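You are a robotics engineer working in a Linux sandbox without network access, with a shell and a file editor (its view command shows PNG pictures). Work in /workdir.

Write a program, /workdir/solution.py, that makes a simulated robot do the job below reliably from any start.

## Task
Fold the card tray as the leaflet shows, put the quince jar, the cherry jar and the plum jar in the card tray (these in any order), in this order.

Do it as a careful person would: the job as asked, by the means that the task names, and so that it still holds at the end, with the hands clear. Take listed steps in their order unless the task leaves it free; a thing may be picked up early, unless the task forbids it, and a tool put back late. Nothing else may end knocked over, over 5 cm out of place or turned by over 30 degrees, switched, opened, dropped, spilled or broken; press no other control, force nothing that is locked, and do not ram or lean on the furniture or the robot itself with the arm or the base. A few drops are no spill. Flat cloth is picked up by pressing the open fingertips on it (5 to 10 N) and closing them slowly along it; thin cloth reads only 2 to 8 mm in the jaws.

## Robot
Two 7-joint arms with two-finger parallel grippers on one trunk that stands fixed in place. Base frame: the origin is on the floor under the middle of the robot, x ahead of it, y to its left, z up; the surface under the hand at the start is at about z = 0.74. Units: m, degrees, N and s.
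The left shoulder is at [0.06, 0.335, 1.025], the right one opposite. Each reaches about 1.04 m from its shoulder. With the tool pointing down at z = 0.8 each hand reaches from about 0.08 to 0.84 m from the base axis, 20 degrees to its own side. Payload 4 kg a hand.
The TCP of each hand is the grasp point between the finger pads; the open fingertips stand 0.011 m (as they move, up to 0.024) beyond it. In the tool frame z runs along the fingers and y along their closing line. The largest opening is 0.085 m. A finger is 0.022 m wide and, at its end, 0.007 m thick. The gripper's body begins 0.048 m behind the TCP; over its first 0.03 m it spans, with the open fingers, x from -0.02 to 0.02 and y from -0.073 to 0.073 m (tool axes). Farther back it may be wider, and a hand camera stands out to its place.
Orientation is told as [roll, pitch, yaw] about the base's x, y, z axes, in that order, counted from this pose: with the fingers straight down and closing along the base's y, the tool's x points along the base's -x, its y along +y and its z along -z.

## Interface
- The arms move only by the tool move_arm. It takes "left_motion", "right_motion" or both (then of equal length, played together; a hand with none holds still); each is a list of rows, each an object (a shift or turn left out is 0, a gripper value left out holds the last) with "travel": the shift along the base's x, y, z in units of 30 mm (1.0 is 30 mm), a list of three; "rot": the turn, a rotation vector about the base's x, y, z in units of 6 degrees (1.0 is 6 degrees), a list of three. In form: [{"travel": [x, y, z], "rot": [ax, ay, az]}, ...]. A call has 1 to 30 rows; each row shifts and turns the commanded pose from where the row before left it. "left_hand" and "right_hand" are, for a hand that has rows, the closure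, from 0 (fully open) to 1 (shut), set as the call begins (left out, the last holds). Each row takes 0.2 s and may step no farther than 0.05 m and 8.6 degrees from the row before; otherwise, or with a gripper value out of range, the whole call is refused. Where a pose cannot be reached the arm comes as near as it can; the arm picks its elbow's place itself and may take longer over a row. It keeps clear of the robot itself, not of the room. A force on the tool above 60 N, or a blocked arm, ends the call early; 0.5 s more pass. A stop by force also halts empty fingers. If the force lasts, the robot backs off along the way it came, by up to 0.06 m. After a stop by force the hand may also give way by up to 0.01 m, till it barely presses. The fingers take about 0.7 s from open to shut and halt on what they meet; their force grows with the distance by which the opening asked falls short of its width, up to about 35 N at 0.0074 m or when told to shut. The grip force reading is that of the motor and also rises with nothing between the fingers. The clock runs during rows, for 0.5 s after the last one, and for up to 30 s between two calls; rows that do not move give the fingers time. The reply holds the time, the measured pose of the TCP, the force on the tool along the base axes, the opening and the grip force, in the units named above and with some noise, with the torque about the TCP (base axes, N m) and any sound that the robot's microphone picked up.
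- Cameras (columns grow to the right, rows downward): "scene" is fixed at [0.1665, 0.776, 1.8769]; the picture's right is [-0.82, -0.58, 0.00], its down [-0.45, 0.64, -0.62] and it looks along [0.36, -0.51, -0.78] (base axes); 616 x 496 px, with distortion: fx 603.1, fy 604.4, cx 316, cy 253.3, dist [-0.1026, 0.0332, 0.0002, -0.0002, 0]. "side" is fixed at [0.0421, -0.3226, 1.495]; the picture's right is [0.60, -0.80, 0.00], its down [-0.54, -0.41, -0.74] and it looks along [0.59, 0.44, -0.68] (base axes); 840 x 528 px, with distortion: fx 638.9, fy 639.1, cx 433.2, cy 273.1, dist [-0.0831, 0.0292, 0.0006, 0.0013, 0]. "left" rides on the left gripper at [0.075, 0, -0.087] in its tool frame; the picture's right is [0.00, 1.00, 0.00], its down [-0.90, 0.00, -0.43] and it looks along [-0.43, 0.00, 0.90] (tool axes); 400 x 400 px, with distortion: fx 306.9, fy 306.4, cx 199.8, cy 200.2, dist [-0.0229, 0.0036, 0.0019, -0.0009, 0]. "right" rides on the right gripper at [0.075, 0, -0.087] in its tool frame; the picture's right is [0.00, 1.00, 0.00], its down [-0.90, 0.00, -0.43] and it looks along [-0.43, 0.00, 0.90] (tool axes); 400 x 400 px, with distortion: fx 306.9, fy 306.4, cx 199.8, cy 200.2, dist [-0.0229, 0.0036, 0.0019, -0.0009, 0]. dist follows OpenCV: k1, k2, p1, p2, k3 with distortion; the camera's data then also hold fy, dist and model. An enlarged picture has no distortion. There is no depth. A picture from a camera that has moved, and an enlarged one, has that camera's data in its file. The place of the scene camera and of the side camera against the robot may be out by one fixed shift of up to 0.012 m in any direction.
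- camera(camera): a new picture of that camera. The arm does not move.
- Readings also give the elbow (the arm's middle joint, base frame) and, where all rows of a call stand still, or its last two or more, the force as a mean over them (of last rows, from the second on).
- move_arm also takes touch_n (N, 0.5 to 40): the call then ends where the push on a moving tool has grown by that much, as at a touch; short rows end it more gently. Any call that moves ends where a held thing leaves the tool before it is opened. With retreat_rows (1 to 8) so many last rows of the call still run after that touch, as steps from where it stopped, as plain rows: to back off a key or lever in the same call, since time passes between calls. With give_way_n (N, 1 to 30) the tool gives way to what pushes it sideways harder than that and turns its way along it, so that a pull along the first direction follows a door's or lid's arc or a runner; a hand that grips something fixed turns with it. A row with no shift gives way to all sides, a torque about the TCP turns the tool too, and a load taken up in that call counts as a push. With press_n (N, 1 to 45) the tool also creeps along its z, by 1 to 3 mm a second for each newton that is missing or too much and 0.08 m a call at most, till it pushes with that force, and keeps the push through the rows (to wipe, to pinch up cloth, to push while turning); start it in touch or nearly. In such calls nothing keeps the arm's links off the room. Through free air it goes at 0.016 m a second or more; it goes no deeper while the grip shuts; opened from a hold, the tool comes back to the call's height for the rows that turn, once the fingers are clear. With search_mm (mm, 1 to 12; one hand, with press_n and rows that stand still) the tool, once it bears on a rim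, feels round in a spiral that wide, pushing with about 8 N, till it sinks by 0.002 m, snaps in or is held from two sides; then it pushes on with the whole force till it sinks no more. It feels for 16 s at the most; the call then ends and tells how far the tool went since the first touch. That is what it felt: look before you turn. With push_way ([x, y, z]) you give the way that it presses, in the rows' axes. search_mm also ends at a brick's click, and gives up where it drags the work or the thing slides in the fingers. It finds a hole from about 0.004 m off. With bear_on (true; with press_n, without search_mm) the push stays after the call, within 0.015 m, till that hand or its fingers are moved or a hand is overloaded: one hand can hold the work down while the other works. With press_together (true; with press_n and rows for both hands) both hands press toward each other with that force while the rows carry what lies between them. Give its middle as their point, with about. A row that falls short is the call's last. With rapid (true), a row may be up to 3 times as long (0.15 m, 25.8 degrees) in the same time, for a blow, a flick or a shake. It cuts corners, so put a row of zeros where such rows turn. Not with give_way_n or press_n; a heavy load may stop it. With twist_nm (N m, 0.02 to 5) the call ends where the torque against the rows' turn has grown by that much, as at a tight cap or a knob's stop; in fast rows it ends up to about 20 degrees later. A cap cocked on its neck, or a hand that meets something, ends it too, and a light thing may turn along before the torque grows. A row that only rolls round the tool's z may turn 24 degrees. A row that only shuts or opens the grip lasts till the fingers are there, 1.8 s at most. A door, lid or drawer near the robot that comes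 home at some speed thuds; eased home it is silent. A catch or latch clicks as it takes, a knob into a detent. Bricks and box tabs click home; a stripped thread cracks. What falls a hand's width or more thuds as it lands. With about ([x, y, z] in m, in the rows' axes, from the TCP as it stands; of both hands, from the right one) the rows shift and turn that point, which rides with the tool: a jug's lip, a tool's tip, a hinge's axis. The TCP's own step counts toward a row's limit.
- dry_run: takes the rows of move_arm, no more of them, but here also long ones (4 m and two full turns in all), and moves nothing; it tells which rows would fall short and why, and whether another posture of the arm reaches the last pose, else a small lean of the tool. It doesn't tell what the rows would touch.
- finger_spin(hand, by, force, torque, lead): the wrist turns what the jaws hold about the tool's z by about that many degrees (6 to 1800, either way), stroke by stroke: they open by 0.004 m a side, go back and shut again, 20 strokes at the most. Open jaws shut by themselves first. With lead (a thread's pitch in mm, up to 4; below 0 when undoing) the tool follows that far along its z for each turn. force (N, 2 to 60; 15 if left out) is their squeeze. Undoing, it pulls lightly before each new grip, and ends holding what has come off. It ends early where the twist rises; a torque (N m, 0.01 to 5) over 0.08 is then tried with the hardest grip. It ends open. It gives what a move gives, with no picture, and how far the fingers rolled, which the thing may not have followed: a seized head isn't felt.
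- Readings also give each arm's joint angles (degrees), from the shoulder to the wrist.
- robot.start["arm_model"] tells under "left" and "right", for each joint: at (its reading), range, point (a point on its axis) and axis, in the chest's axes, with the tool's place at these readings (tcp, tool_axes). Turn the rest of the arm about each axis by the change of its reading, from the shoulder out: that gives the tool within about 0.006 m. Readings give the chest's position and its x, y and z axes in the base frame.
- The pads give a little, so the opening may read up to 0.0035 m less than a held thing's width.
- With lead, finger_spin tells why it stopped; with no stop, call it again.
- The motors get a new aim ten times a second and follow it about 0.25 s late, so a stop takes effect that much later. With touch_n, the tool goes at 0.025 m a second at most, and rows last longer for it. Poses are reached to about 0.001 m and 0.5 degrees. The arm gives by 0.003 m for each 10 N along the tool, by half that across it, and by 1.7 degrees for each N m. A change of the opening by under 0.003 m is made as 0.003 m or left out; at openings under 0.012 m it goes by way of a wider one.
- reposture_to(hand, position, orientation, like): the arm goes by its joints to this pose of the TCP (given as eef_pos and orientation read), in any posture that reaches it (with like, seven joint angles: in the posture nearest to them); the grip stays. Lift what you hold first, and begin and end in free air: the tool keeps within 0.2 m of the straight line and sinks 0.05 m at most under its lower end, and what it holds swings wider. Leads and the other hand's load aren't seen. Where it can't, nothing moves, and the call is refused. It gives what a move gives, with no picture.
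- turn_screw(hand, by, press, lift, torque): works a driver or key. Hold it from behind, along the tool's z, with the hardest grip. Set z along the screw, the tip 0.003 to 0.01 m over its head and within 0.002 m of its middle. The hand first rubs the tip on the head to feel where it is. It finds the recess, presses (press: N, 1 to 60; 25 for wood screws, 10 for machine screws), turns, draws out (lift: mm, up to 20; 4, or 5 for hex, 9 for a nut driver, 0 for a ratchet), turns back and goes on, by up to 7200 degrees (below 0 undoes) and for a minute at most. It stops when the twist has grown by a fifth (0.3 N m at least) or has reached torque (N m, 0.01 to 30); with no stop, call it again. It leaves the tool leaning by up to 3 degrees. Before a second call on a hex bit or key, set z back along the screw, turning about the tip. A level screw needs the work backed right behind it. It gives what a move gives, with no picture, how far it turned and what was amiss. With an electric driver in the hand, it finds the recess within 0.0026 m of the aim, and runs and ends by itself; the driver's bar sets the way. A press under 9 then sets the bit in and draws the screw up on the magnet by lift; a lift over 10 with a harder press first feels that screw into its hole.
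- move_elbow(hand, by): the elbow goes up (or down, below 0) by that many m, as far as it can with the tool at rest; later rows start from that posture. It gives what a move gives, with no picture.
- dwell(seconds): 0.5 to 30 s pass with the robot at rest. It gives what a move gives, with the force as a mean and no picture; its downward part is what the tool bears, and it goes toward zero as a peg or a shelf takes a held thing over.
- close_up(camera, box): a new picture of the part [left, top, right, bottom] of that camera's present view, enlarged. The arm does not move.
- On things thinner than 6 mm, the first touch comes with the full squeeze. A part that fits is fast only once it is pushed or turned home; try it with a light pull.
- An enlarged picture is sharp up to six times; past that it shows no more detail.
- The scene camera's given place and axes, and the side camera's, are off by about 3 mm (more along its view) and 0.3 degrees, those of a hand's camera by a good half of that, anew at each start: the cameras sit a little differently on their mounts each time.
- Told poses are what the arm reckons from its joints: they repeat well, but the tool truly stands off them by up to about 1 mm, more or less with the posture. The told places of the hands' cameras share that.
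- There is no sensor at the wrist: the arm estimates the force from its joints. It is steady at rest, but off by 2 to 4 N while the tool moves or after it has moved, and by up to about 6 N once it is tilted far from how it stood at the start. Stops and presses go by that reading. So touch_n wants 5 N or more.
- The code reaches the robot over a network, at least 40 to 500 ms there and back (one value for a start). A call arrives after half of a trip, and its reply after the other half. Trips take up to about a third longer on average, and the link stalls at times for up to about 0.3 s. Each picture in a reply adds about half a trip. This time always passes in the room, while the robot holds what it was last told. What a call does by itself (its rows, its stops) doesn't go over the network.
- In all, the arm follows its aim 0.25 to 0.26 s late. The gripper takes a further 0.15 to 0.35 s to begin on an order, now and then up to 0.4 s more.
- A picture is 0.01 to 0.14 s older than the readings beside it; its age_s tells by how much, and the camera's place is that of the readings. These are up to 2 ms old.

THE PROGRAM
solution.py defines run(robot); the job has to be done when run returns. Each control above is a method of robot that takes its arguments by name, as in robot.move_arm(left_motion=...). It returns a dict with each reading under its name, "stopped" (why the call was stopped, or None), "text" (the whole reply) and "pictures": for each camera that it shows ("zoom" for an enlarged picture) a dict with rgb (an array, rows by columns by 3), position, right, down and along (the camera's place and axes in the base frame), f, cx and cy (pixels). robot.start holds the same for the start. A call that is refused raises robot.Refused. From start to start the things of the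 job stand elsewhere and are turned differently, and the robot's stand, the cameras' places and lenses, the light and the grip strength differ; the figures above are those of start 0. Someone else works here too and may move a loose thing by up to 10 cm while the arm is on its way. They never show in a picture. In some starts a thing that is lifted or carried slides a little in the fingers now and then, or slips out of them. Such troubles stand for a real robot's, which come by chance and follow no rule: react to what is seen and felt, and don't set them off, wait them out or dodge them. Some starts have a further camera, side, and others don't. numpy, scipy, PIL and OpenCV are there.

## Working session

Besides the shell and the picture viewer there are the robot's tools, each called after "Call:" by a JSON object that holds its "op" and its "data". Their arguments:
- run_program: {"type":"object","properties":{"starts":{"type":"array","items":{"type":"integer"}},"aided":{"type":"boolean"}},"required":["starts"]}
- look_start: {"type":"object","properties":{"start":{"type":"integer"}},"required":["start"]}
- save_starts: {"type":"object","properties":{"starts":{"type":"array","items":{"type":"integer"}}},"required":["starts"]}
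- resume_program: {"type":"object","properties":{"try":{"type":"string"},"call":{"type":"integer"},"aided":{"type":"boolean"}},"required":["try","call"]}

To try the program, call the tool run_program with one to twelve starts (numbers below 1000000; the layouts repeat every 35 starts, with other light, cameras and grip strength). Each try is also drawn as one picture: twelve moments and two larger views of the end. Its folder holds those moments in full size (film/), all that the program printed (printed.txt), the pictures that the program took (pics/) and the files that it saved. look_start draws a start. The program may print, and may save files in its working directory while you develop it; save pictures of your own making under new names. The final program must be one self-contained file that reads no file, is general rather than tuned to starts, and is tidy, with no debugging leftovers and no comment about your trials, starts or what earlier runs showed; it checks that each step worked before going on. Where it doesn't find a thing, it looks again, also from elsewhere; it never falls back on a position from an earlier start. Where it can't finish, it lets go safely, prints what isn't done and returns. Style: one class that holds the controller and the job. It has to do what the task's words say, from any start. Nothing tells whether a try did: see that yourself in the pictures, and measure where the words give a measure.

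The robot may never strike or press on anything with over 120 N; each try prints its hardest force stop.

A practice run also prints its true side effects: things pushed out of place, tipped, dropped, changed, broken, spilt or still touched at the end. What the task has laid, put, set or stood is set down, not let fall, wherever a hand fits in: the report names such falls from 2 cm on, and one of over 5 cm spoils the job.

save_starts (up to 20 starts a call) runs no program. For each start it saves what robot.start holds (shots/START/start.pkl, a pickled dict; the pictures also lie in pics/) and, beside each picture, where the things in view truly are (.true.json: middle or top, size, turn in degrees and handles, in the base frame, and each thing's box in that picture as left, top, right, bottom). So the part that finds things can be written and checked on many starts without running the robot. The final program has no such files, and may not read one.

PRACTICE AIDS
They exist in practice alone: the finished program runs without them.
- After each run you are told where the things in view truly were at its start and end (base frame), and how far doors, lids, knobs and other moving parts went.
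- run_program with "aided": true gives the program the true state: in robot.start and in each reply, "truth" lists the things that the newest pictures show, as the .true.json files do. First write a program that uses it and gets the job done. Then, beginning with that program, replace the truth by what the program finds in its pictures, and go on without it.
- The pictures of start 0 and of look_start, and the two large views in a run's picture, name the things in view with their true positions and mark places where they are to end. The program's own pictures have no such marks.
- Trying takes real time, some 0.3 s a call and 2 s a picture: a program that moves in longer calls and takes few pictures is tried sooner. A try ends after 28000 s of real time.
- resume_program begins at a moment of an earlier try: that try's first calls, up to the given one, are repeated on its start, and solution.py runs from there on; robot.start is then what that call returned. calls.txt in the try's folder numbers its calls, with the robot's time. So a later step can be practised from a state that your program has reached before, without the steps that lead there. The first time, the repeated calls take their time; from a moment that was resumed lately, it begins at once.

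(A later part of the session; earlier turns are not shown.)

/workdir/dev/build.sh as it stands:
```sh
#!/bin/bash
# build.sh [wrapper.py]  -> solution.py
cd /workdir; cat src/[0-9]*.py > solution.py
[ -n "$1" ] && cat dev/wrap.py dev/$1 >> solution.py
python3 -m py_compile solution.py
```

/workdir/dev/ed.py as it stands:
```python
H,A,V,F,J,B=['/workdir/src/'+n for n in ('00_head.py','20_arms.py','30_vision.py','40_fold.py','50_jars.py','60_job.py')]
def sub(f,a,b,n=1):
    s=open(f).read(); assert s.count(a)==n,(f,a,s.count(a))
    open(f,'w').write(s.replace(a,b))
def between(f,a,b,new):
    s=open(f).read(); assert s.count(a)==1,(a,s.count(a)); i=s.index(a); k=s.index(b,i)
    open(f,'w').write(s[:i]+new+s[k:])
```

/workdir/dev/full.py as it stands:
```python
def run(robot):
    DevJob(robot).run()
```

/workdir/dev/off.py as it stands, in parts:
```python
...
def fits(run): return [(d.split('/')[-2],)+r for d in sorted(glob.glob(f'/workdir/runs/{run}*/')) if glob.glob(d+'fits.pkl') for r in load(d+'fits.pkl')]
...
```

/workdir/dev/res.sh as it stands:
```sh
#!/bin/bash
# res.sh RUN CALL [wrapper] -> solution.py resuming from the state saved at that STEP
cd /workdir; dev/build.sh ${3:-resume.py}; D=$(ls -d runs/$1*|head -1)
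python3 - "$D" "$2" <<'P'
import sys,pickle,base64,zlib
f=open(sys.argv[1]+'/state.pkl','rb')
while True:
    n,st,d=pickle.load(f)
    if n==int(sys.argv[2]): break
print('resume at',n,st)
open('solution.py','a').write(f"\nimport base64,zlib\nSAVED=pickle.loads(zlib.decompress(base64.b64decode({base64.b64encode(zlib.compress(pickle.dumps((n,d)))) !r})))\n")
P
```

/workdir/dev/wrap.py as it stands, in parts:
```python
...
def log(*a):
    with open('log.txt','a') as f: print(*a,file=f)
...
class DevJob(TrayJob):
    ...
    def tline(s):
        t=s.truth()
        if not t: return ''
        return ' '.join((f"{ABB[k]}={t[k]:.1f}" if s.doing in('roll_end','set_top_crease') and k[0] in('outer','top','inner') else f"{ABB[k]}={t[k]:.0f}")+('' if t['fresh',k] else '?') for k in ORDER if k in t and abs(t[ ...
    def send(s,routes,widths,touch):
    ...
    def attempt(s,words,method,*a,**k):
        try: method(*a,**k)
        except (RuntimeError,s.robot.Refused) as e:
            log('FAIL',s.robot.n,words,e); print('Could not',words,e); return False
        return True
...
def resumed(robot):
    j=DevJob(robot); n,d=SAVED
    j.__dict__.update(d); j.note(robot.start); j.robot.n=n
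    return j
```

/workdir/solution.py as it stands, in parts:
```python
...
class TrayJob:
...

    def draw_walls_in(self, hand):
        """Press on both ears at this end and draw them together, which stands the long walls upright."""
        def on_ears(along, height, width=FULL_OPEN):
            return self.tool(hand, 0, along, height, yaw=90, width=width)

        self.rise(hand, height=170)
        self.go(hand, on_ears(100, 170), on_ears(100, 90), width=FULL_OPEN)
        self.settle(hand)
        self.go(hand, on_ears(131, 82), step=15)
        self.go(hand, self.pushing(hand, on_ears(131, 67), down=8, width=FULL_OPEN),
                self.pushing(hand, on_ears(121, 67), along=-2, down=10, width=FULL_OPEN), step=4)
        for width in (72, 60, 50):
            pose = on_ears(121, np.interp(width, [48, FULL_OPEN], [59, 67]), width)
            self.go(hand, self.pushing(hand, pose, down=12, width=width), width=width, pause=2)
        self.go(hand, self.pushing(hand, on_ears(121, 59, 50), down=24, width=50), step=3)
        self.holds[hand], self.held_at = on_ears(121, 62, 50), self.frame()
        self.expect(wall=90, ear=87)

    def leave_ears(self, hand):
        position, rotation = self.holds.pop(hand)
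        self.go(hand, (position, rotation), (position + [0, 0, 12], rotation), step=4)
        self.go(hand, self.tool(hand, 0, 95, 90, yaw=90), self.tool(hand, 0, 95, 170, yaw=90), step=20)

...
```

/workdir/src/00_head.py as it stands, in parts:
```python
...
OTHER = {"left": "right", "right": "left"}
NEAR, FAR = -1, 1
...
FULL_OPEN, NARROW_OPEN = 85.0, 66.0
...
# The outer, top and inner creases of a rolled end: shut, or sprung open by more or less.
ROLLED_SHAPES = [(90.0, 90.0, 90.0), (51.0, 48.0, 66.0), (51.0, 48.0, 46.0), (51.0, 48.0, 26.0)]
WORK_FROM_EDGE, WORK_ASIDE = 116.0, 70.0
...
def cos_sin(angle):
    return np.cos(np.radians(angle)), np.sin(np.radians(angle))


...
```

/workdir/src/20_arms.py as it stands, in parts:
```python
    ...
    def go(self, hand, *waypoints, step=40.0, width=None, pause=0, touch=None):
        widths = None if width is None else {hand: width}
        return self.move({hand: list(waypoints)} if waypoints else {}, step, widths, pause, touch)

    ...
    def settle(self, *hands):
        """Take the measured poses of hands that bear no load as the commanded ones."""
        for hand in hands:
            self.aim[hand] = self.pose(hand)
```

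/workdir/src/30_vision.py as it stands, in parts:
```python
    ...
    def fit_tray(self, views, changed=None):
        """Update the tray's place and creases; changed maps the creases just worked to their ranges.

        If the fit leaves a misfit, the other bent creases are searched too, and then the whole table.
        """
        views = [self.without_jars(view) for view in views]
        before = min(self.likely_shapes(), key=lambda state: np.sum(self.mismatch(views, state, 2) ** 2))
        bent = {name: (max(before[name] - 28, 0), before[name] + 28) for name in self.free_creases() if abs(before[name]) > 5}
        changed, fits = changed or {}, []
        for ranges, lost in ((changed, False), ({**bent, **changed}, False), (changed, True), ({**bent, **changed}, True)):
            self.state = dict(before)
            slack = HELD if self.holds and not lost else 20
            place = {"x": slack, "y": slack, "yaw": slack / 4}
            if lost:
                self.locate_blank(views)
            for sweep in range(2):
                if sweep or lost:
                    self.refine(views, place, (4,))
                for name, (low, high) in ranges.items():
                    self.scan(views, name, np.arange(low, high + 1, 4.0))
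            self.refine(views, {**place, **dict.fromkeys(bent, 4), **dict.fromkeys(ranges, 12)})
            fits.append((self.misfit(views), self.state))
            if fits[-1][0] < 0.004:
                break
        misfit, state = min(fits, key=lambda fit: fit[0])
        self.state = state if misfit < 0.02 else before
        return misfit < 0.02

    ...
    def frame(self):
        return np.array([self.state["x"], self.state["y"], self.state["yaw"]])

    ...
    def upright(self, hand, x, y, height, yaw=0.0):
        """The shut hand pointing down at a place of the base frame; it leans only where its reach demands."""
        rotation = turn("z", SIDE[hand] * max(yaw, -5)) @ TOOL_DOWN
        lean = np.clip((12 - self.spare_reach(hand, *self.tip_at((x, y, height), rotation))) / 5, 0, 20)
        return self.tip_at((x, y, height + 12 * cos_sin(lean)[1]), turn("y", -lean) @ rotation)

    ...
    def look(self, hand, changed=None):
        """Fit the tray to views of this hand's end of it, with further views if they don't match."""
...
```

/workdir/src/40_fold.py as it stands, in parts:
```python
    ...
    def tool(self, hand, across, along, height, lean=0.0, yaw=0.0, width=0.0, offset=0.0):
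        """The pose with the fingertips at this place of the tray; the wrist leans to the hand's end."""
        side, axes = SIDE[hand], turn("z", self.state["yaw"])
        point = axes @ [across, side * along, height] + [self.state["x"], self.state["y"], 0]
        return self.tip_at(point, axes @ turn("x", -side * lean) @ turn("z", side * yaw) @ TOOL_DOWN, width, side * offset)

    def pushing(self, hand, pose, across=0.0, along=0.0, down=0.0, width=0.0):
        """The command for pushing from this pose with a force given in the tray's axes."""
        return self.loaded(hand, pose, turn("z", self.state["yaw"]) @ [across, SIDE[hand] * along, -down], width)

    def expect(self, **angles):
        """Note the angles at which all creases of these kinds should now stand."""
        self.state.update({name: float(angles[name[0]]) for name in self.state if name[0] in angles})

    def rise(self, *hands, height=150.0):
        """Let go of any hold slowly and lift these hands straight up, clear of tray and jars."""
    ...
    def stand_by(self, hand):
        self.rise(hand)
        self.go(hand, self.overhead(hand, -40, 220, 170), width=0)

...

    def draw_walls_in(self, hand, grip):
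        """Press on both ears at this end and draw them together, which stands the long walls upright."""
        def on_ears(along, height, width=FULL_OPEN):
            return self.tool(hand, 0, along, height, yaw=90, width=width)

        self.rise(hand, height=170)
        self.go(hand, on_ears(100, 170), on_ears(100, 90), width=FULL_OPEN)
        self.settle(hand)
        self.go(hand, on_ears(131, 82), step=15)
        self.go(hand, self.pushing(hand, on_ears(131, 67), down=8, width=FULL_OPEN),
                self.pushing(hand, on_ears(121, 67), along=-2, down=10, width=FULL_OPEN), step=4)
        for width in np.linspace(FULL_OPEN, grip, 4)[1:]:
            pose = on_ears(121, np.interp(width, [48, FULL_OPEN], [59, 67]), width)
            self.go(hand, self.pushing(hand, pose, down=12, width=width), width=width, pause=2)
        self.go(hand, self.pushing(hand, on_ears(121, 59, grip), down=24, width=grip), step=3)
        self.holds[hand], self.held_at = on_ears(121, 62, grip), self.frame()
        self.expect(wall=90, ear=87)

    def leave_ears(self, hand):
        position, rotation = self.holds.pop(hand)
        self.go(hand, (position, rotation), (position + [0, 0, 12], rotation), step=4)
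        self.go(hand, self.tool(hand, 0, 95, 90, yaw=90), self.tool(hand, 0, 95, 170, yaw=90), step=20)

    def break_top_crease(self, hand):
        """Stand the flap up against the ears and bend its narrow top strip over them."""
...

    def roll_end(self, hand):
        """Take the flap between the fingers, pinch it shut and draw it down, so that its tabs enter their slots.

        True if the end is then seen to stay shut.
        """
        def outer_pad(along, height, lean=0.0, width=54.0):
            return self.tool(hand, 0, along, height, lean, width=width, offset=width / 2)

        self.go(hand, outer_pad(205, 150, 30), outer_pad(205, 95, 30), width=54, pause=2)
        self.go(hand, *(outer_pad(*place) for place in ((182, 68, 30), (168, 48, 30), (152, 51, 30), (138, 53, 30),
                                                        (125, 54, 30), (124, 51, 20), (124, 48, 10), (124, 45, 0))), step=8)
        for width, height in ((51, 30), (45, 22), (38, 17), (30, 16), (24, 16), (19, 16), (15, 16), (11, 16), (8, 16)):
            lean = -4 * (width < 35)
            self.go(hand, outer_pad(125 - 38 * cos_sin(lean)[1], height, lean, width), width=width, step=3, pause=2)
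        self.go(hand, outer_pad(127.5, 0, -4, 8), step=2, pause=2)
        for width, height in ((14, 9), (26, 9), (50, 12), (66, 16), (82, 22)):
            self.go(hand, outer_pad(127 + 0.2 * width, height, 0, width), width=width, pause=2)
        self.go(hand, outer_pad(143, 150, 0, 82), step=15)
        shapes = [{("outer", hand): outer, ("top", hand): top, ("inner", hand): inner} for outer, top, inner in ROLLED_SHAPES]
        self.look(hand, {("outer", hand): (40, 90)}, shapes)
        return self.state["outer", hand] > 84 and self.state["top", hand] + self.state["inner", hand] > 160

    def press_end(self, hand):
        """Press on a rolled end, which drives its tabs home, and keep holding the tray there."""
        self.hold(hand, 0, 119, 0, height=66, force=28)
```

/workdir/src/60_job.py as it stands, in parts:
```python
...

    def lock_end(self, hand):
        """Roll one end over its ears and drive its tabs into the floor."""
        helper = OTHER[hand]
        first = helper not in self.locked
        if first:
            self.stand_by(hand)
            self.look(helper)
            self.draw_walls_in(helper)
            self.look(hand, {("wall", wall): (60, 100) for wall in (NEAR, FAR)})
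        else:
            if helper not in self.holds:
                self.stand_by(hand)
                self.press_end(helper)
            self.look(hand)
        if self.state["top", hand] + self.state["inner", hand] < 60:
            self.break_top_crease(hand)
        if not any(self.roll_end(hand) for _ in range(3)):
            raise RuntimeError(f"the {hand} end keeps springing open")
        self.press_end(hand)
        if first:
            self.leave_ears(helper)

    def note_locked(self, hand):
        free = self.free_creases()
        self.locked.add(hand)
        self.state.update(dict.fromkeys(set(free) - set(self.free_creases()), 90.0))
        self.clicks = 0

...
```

```bash
cd /workdir; python3 - <<'E'
import sys; sys.path.insert(0,'dev')
from ed import *
sub(V,'''            slack = HELD if self.holds and not lost else 20
            place = {"x": slack, "y": slack, "yaw": slack / 4}
''','''            place = {"x": 0.4, "y": 0.4, "yaw": 0.2} if self.holds and not lost else {"x": 20, "y": 20, "yaw": 5}
''')
sub(V,'''            if fits[-1][0] < 0.004:
                break
''','''            if min(misfit for misfit, _ in fits) < (0.004 if len(fits) == 1 else 0.01):
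                break
''')
sub(H,'''ROLLED_SHAPES = [(90.0, 90.0, 90.0), (51.0, 48.0, 66.0), (51.0, 48.0, 46.0), (51.0, 48.0, 26.0)]''',
 '''ROLLED_SHAPES = [(90.0, 90.0, 90.0), (88.0, 58.0, 85.0), (48.0, 48.0, 66.0), (48.0, 48.0, 46.0), (48.0, 48.0, 26.0)]''')
between(F,"    def draw_walls_in(","    def leave_ears",'''    def draw_walls_in(self, hand):
        """Press on both ears at this end and draw them together, till the long walls stand just short of upright.

        Leaning out, the walls would lift their ears under an end's top strip; leaning in, they would bar its way.
        """
        def on_ears(along, height, width=FULL_OPEN):
            return self.tool(hand, 0, along, height, yaw=90, width=width)

        grip = np.clip(60 + 1.6 * ((self.state["wall", NEAR] + self.state["wall", FAR]) / 2 - 72), 54, 76)
        self.rise(hand, height=170)
        self.go(hand, on_ears(100, 170), on_ears(100, 90), width=FULL_OPEN)
        self.settle(hand)
        self.go(hand, on_ears(131, 82), step=15)
        self.go(hand, self.pushing(hand, on_ears(131, 67), down=8, width=FULL_OPEN),
                self.pushing(hand, on_ears(121, 67), along=-2, down=10, width=FULL_OPEN), step=4)
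        for width, height in np.linspace((FULL_OPEN, 67), (grip, 61.5), 3)[1:]:
            self.go(hand, self.pushing(hand, on_ears(121, height, width), down=12, width=width), width=width, pause=2)
        self.go(hand, self.pushing(hand, on_ears(121, 60, grip), down=20, width=grip), step=3)
        self.holds[hand], self.held_at = on_ears(121, 63, grip), self.frame()
        self.expect(wall=89, ear=87)

''')
between(F,"    def roll_end(","    def press_end",'''    def roll_end(self, hand):
        """Take the flap between the fingers and pinch it shut low down, so that its tabs reach their slots.

        The outer pad goes a little past the wall's place, which is sure to bring the wall home against the ears.
        True if the end is then seen to stay shut.
        """
        def outer_pad(along, height, lean=0.0, width=54.0):
            return self.tool(hand, 0, along, height, lean, width=width, offset=width / 2)

        self.go(hand, outer_pad(205, 150, 30), outer_pad(205, 95, 30), width=54, pause=2)
        sweep = (182, 68, 30), (168, 48, 30), (152, 51, 30), (138, 53, 30), (123, 54, 30), (121.5, 51, 20), (121.5, 45, 0)
        self.go(hand, *(outer_pad(*place) for place in sweep), step=8)
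        for width, height in ((51, 30), (45, 22), (38, 15), (30, 10), (24, 9), (19, 9), (15, 9), (11, 9), (8, 9)):
            lean = -4 * (width < 35)
            self.go(hand, outer_pad(122.5 - 38 * cos_sin(lean)[1], height, lean, width), width=width, step=3, pause=2)
        for width, height in ((14, 9), (26, 9), (50, 12), (66, 16), (82, 22)):
            self.go(hand, outer_pad(124.5 + 0.2 * width, height, 0, width), width=width, pause=2)
        self.go(hand, outer_pad(141, 150, 0, 82), step=15)
        self.look(hand, {("outer", hand): (30, 90)})
        return self.state["outer", hand] > 84 and self.state["top", hand] + self.state["inner", hand] > 160

''')
between(B,"    def lock_end(","    def note_locked",'''    def lock_end(self, hand):
        """Roll one end over its ears and drive its tabs into the floor."""
        helper = OTHER[hand]
        if not self.locked:
            self.stand_by(hand)
            self.look(helper, {("wall", wall): (60, 100) for wall in (NEAR, FAR)})
            self.draw_walls_in(helper)
        elif helper not in self.holds:
            self.stand_by(hand)
            self.press_end(helper)
        if self.state["top", hand] + self.state["inner", hand] < 60:
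            self.look(hand, {("outer", hand): (20, 80)})
            self.break_top_crease(hand)
        if self.roll_end(hand):
            self.press_end(hand)
        if not self.locked:
            self.leave_ears(helper)

''')
s=open('dev/wrap.py').read().replace("in('roll_end','set_top_crease')","in('roll_end',)"); open('dev/wrap.py','w').write(s)
E
cat > dev/t49e.py <<'E'
def run(robot):
    j=resumed(robot); j.settle('left','right'); j.holds['right']=j.tool('right',0,121,62,yaw=90,width=50)
    j.state.update({('outer','left'):51.,('top','left'):47.,('inner','left'):66.})
    j.leave_ears('right'); j.jars={k:v for k,v in j.jars.items()}
    for i in range(3):
        j.attempt('lock',j.lock_end,'left')
        log('CLICKS',j.clicks)
        if j.clicks>=2: break
E
dev/res.sh 065_start49 242 t49e.py
```

```text
resume at 242 fit
```

Call:
{"op": "resume_program", "data": {"try": "065_start49", "call": 263, "aided": true}}

```text
start 49: the program ran to its end; ended at 858 s after 120 calls; force stops 0; side effects: harvest right roll is still touched; harvest right inner is still touched; picture: runs/077_start49/film.png
truly, at the start (base frame, m): card tray middle [0.657, 0.016, 0.741], turned 96.0 degrees; quince jar middle [0.601, 0.426, 0.776], turned 69.0 degrees; card tray inside top [0.653, 0.016, 0.743], turned 96.0 degrees; cherry jar middle [0.496, -0.256, 0.776], turned -39.0 degrees; plum jar middle [0.583, -0.45, 0.776], turned 144.0 degrees; card tray right back ear middle [0.546, 0.156, 0.741], turned to 0.0 degrees (shut 90.0, open 0.0); card tray right wall top middle [0.638, 0.205, 0.741], turned to 0.0 degrees (shut 90.0, open 0.0); card tray right outer wall middle [0.642, 0.17, 0.741], turned to 0.0 degrees (shut 90.0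, open 0.0); card tray right inner wall middle [0.635, 0.239, 0.741], turned to 0.0 degrees (shut 90.0, open 0.0); card tray back wall middle [0.56, 0.006, 0.741], turned to 0.0 degrees (shut 90.0, open 0.0); card tray left back ear middle [0.576, -0.143, 0.741], turned to 0.0 degrees (shut 90.0, open 0.0); card tray right front ear middle [0.738, 0.175, 0.741], turned to 0.0 degrees (shut 90.0, open 0.0); card tray left inner wall middle [0.68, -0.207, 0.741], turned to 0.0 degrees (shut 90.0, open 0.0); card tray left wall top middle [0.676, -0.173, 0.741], turned to 0.0 degrees (shut 90.0, open 0.0); card tray left outer wall middle [0.673, -0.138, 0.741], turned to 0.0 degrees (shut 90.0, open 0.0); card tray front wall middle [0.755, 0.026, 0.741], turned to 0.0 degrees (shut 90.0, open 0.0)
truly, at the end (base frame, m): card tray middle [0.516, 0.069, 0.742], turned 91.0 degrees; quince jar middle [0.601, 0.426, 0.776], turned 69.0 degrees; card tray inside top [0.512, 0.069, 0.743], turned 91.0 degrees; cherry jar middle [0.498, -0.362, 0.776], turned -39.0 degrees; plum jar middle [0.583, -0.45, 0.776], turned 144.0 degrees; card tray right wall top middle [0.513, 0.195, 0.806], turned to 71.0 degrees (shut 90.0, open 0.0); card tray right inner wall middle [0.513, 0.163, 0.799], turned to 40.3 degrees (shut 90.0, open 0.0); card tray right outer wall middle [0.513, 0.196, 0.773], turned to 84.3 degrees (shut 90.0, open 0.0); card tray right front ear middle [0.554, 0.191, 0.776], turned to 88.5 degrees (shut 90.0, open 0.0); card tray right back ear middle [0.472, 0.189, 0.776], turned to 88.6 degrees (shut 90.0, open 0.0); card tray front wall middle [0.587, 0.071, 0.773], turned to 82.1 degrees (shut 90.0, open 0.0); card tray back wall middle [0.445, 0.067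, 0.773], turned to 82.2 degrees (shut 90.0, open 0.0); card tray left inner wall middle [0.521, -0.121, 0.814], turned to 26.2 degrees (shut 90.0, open 0.0); card tray left front ear middle [0.561, -0.057, 0.775], turned to 76.6 degrees (shut 90.0, open 0.0); card tray left back ear middle [0.477, -0.059, 0.775], turned to 76.7 degrees (shut 90.0, open 0.0); card tray left wall top middle [0.52, -0.106, 0.783], turned to 1.3 degrees (shut 90.0, open 0.0)
truly, parts that move: card tray right back ear turns from 90 (shut) to 0 (open) degrees: 0 at the start, 0 to 90.6 on the way, 88.6 at the end; card tray right wall top turns from 90 (shut) to 0 (open) degrees: 0 at the start, 0 to 74 on the way, 71 at the end; card tray right outer wall turns from 90 (shut) to 0 (open) degrees: 0 at the start, 0 to 90.4 on the way, 84.3 at the end; card tray right inner wall turns from 90 (shut) to 0 (open) degrees: 0 at the start, 0 to 113.2 on the way, 40.3 at the end; card tray back wall turns from 90 (shut) to 0 (open) degrees: 0 at the start, 0 to 92 on the way, 82.2 at the end; card tray left back ear turns from 90 (shut) to 0 (open) degrees: 0 at the start, 0 to 91.4 on the way, 76.7 at the end; card tray right front ear turns from 90 (shut) to 0 (open) degrees: 0 at the start, 0 to 90 on the way, 88.5 at the end; card tray left inner wall turns from 90 (shut) to 0 (open) degrees: 0 at the start, 0 to 26.3 on the way, 26.2 at the end
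```

```bash
cd /workdir; ./rw | sed -E 's/ RO=[^|]*/ /' | grep -vE "\] (look|rise|leave_ears)|draw_walls_in R\([-0-9]*,-(100|99|101|13)" | cut -c1-130
```

```text
/workdir/runs/077_start49/
[245] stand_by L(-40,219.5,169.6) F(-2,-0,0) NW=77 FW=77 LO=50 LT=46 LI=64 |-1,0,1 a-0 
FIT True mis0.0051 2.1s [518.3 73.9 1.7] err(1.3,1.9,-0.3) NW=77 FW=78 LNE=89/77 LFE=89/77 LO=51 LT=47 LI=66 
[252] draw_walls_in R(-0,-120.8,64.8) F(-1,-1,7) w86 NW=77 FW=77 LO=48 LT=46 LI=64 |-1,-2,1 a0 
[253] draw_walls_in R(-0,-121.2,62.1) F(-1,0,9) w77 NW=83 FW=84 LO=42 LT=46 LI=64 |-1,-2,1 a0 
[254] draw_walls_in R(0,-121.8,59.4) F(-1,0,9) w68 NW=89 FW=89 LO=42 LT=46 LI=64 |-1,-2,1 a0 
[255] draw_walls_in R(2,-121.7,56.9) F(1,1,13) w72 NW=92 FW=90 LO=42 LT=46 LI=64 |-1,-2,2 a0 
[256] roll_end L(0,181.0,108.7) F(1,1,-0) w54 NW=92? FW=90 LO=42.2 LT=46.5 LI=64.3 |-1,-2,2 a0 
[257] roll_end L(0,94.4,45.4) F(-0,2,1) w55 NW=92? FW=91 LO=89.6 LT=48.5 LI=69.2 |-1,-3,2 a0 
[258] roll_end L(0,96.6,29.8) F(-2,1,0) w50 NW=92? FW=91 LO=89.7 LT=55.2 LI=77.6 |-1,-3,1 a0 
[259] roll_end L(0,99.7,22.6) F(-0,-0,1) w46 NW=92? FW=91 LO=89.5 LT=59.1 LI=82.0 |-1,-3,1 a0 
[260] roll_end L(1,102.7,15.4) F(0,1,1) w38 NW=92? FW=91 LO=89.1 LT=62.6 LI=88.2 |-1,-3,1 a0 
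[261] roll_end L(0,109.7,8.9) F(-0,-0,-0) w31 NW=92? FW=91 LO=89.8 LT=67.6 LI=94.9 |-1,-3,2 a0 
[262] roll_end L(1,113.4,8.1) F(-0,-0,-1) w25 NW=92? FW=91 LO=89.2 LT=69.4 LI=99.6 |-1,-3,1 a0 
[263] roll_end L(1,115.5,7.9) F(1,-1,-0) w19 NW=92? FW=91 LO=89.5 LT=69.9 LI=104.0 |-1,-3,2 a0 
[264] roll_end L(1,115.9,8.6) F(-1,-1,-1) w16 NW=92? FW=91 LO=89.7 LT=69.6 LI=106.2 |-1,-3,2 a0 
[265] roll_end L(1,118.1,8.9) F(-1,-3,-2) w11 NW=92? FW=91 LO=90.0 LT=69.3 LI=110.7 |-1,-3,2 a0 
[266] roll_end L(1,118.2,9.9) F(-0,-3,0) w11 NW=92? FW=91 LO=90.0 LT=69.0 LI=111.0 |-1,-2,3 a0 t1 
[267] roll_end L(1,120.3,9.0) F(-0,-0,-1) w14 NW=92? FW=91 LO=90.0 LT=68.5 LI=111.3 |-1,-2,2 a0 
[268] roll_end L(1,117.0,8.6) F(-0,2,0) w26 NW=92? FW=91 LO=89.5 LT=68.2 LI=102.6 |-1,-2,2 a0 
[269] roll_end L(1,109.7,11.9) F(-1,1,-1) w50 NW=92? FW=91 LO=87.6 LT=64.3 LI=86.9 |-1,-2,2 a0 
[270] roll_end L(1,104.4,15.7) F(0,1,0) w66 NW=92? FW=91 LO=83.7 LT=55.5 LI=74.7 |-1,-2,2 a0 
[271] roll_end L(1,100.1,21.6) F(-0,1,-1) w82 NW=92? FW=92 LO=83.4 LT=55.5 LI=73.3 |-1,-2,2 a0 
[272] roll_end L(1,100.4,150.3) F(-1,1,-2) w82 NW=92? FW=92 LO=83.1 LT=55.0 LI=72.0 |-1,-2,2 a0 
FIT True mis0.0000 0.8s [518.6 71.3 2.1] err(1.6,-0.7,0.1) NW=90 FW=93 RNE=87/90 RFE=87 LO=83 LT=56 LI=84/70 
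CLICKS 0
[281] stand_by L(-39,220.1,169.8) F(-1,1,1) NW=77? FW=77 LO=50 LT=46 LI=65 |-2,1,1 a-1 
FIT True mis0.0034 0.7s [517.5 73.4 1.2] err(0.5,1.4,0.2) NW=77 FW=78 LNE=87/77 LFE=87/77 LO=83/50 LT=56/46 LI=84/65 
[286] draw_walls_in R(1,-98.8,89.8) F(-0,1,1) w85 NW=77 FW=77 LO=50 LT=46 LI=65 |-1,-1,1 a-0 
[288] draw_walls_in R(-1,-120.7,64.5) F(0,-1,8) w86 NW=78 FW=78 LO=48 LT=46 LI=65 |-1,-1,1 a-0 
[289] draw_walls_in R(-1,-122.3,61.6) F(-0,1,10) w77 NW=84 FW=84 LO=43 LT=46 LI=65 |-1,-1,1 a-0 
[290] draw_walls_in R(-1,-122.6,58.6) F(-0,0,8) w70 NW=90 FW=90 LO=43 LT=46 LI=65 |-1,-1,1 a-0 
[291] draw_walls_in R(-1,-122.6,56.1) F(-1,1,12) w72 NW=92 FW=92 LO=43 LT=46 LI=65 |-1,-1,1 a-0 
[292] roll_end L(-0,181.6,108.4) F(-1,1,0) w54 NW=92? FW=92 LO=43.2 LT=46.1 LI=64.9 |-1,-1,1 a-0 
[293] roll_end L(-0,95.6,45.9) F(-0,4,1) w54 NW=92? FW=92 LO=89.2 LT=43.6 LI=74.5 |-2,-2,1 a-0 
[294] roll_end L(0,97.2,32.6) F(0,2,-0) w50 NW=92? FW=90 LO=89.7 LT=49.2 LI=82.0 |-2,-2,2 a1 row 5 (left hand): LEFT
[295] roll_end L(0,97.1,31.3) F(-1,2,2) w50 R(-1,-122.4,55.7) F(1,-2,16) w72 NW=92? FW=92 LO=89.5 LT=49.9 LI=82.0 |-2,-2,1 a1 
[296] roll_end L(1,99.7,23.3) F(1,1,0) w44 NW=92? FW=91 LO=89.7 LT=52.5 LI=88.8 |-2,-2,1 a1 
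[297] roll_end L(1,103.6,16.4) F(-0,0,0) w36 NW=92? FW=90 LO=89.1 LT=57.0 LI=94.5 |-2,-3,1 a1 row 5 (left hand): LEFT
[298] roll_end L(0,103.7,15.5) F(-1,1,1) w37 R(-1,-121.9,55.0) F(-0,-1,14) w72 NW=92? FW=91 LO=88.9 LT=58.3 LI=93.4 |-2,-3,1 a1 
[299] roll_end L(0,110.6,10.0) F(-1,1,3) w30 NW=92? FW=91 LO=89.7 LT=61.5 LI=102.1 |-2,-3,1 a1 
[300] roll_end L(1,113.8,7.9) F(-0,2,1) w20 NW=92? FW=91 LO=90.1 LT=63.7 LI=107.7 |-2,-3,2 a1 
[301] roll_end L(1,116.0,8.1) F(0,-1,-1) w18 NW=92? FW=91 LO=90.2 LT=65.1 LI=109.6 |-2,-3,2 a1 
[302] roll_end L(1,117.8,8.0) F(-1,-1,-2) w15 NW=92? FW=91 LO=90.2 LT=66.5 LI=111.5 |-2,-3,2 a1 
[303] roll_end L(0,118.6,9.1) F(1,-3,-1) w12 NW=92? FW=91 LO=90.1 LT=66.8 LI=113.1 |-2,-2,2 a1 
[304] roll_end L(1,118.3,10.0) F(0,-5,-0) w11 NW=92? FW=91 LO=90.1 LT=66.8 LI=113.1 |-2,-2,3 a-0 t1 
[305] roll_end L(1,120.5,9.3) F(0,-3,-0) w14 NW=92? FW=91 LO=90.1 LT=66.7 LI=113.2 |-2,-2,2 a1 
[306] roll_end L(1,117.8,8.9) F(-0,1,-1) w27 NW=92? FW=91 LO=89.6 LT=66.6 LI=104.0 |-2,-2,2 a1 
[307] roll_end L(0,110.6,11.8) F(-0,3,-1) w50 NW=92? FW=91 LO=88.7 LT=64.9 LI=90.6 |-2,-2,2 a1 
[308] roll_end L(1,105.7,15.8) F(-0,2,-1) w67 NW=92? FW=91 LO=88.5 LT=64.2 LI=87.7 |-2,-2,2 a1 
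[309] roll_end L(1,101.1,22.2) F(-1,1,-2) w83 NW=92? FW=91 LO=88.2 LT=63.1 LI=85.2 |-2,-2,2 a1 
[310] roll_end L(0,99.7,149.8) F(-0,1,-2) w83 NW=92? FW=92 LO=87.7 LT=60.4 LI=80.9 |-2,-2,2 a1 
FIT True mis0.0000 0.9s [517.2 70.9 1.9] err(1.2,-0.1,-0.1) NW=90 FW=93 LNE=87 LFE=86/90 LO=87 LT=91/56 LI=89/75 
[316] hold L(1,118.8,89.2) F(0,1,-0) NW=92? FW=92 LO=86 LT=55 LI=73 |-1,0,2 a0 
[317] hold L(-0,118.9,74.2) F(-0,1,1) NW=92? FW=92 LO=86 LT=54 LI=73 |-1,0,2 a0 
[318] hold L(0,120.0,66.2) F(-1,1,25) NW=92? FW=91 LO=84 LT=74 LI=52 |-1,0,1 a0 
CLICKS 0
[324] stand_by L(-41,220.3,167.9) F(-1,0,-0) NW=77? FW=77 LO=51 LT=47 LI=58 |-1,-1,1 a0 
FIT True mis0.0035 0.6s [516.4 71.6 1.5] err(0.4,1.6,-0.5) NW=76 FW=77 LNE=87/77 LFE=86/77 LO=87/51 LT=91/47 LI=89/58 
[331] draw_walls_in R(-0,-121.6,64.7) F(-1,-0,8) w86 NW=77 FW=77 LO=48 LT=47 LI=58 |-0,-2,1 a0 
[332] draw_walls_in R(-0,-122.1,61.9) F(0,0,10) w77 NW=83 FW=84 LO=43 LT=47 LI=58 |-0,-2,1 a0 
[333] draw_walls_in R(-0,-122.2,58.8) F(0,0,9) w69 NW=89 FW=89 LO=43 LT=47 LI=58 |-0,-2,1 a0 
[334] draw_walls_in R(0,-122.4,55.8) F(2,1,13) w71 NW=92 FW=92 LO=43 LT=47 LI=58 |-0,-2,1 a0 
[335] roll_end L(-0,181.2,106.1) F(-1,0,0) w54 NW=92? FW=92 LO=42.6 LT=47.0 LI=58.0 |-0,-2,1 a0 
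[336] roll_end L(-0,95.1,43.5) F(-1,5,1) w54 NW=92? FW=92 LO=89.0 LT=43.6 LI=77.3 |-0,-3,1 a0 
[337] roll_end L(0,96.5,28.0) F(-0,1,2) w50 NW=92? FW=92 LO=89.7 LT=49.9 LI=83.9 |-0,-3,1 a0 
[338] roll_end L(0,99.4,20.2) F(-1,0,1) w46 NW=92? FW=91 LO=89.8 LT=54.1 LI=88.1 |-0,-3,1 a0 
[339] roll_end L(0,103.0,12.4) F(-1,-1,0) w38 NW=92? FW=91 LO=89.8 LT=57.6 LI=93.9 |-0,-3,1 a0 
[340] roll_end L(1,110.6,7.3) F(1,2,2) w29 NW=92? FW=91 LO=90.3 LT=60.8 LI=103.2 |-0,-3,1 a0 
[341] roll_end L(-0,113.6,5.6) F(-1,0,2) w22 NW=92? FW=91 LO=90.4 LT=63.3 LI=106.9 |-0,-3,1 a0 
[342] roll_end L(0,115.5,6.1) F(0,0,-0) w20 NW=92? FW=91 LO=90.0 LT=66.3 LI=107.0 |-0,-3,2 a0 
[343] roll_end L(0,117.5,6.2) F(0,-1,-2) w15 NW=92? FW=91 LO=90.0 LT=67.7 LI=109.8 |-0,-3,2 a0 
[344] roll_end L(1,118.3,6.1) F(-1,-3,-1) w11 NW=92? FW=91 LO=90.1 LT=68.1 LI=111.9 |-0,-3,2 a-1 
[345] roll_end L(0,118.5,6.9) F(-1,-3,-2) w11 NW=92? FW=91 LO=90.1 LT=68.0 LI=112.0 |-0,-2,2 a-1 
[346] roll_end L(0,120.4,6.5) F(-1,-0,-1) w14 NW=92? FW=91 LO=90.1 LT=67.9 LI=112.0 |-0,-2,2 a0 
[347] roll_end L(0,116.8,7.1) F(0,1,-1) w26 NW=92? FW=91 LO=89.5 LT=67.7 LI=102.8 |-0,-2,1 a0 
[348] roll_end L(-0,109.1,9.1) F(-2,2,-2) w50 NW=92? FW=91 LO=88.3 LT=62.9 LI=87.4 |-0,-2,2 a0 
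[349] roll_end L(0,104.9,13.6) F(-1,1,0) w66 NW=92? FW=91 LO=88.0 LT=61.9 LI=84.1 |-0,-2,1 a0 
[350] roll_end L(0,100.3,19.9) F(-1,2,-2) w82 NW=92? FW=91 LO=87.7 LT=61.1 LI=82.0 |-0,-2,1 a0 
[351] roll_end L(-0,100.3,147.5) F(-0,1,-2) w82 NW=92? FW=92 LO=87.4 LT=59.3 LI=79.1 |-0,-2,1 a0 
FIT True mis0.0000 0.6s [517.2 69.5 1.9] err(1.2,-0.5,-0.1) NW=90 FW=93 LNE=87 LFE=86/90 RNE=87 RFE=87/90 LO=87 LT=91/55 LI=89/74 
[357] hold L(0,118.6,89.9) F(-0,1,-0) NW=92? FW=92 LO=86 LT=54 LI=72 |-1,1,1 a0 
[358] hold L(0,118.5,73.5) F(-0,1,-0) NW=92? FW=92 LO=86 LT=54 LI=72 |-1,1,1 a0 
[359] hold L(0,119.4,66.0) F(-1,2,25) NW=92? FW=91 LO=84 LT=72 LI=54 |-1,1,1 a0 
CLICKS 0
```

```bash
cd /workdir; python3 - <<'E'
import sys; sys.path.insert(0,'dev')
from ed import *
sub(F,'''        self.go(hand, self.pushing(hand, on_ears(121, 60, grip), down=20, width=grip), step=3)
''','')
sub(F,'''        Leaning out, the walls would lift their ears under an end's top strip; leaning in, they would bar its way.
''','''        Leaning out, the walls would lift their ears under an end's top strip; leaning in, they would
        bar its way. The press stays light, since open fingers curl inward under more.
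''')
E
dev/build.sh full.py
```

```text
(no output)
```

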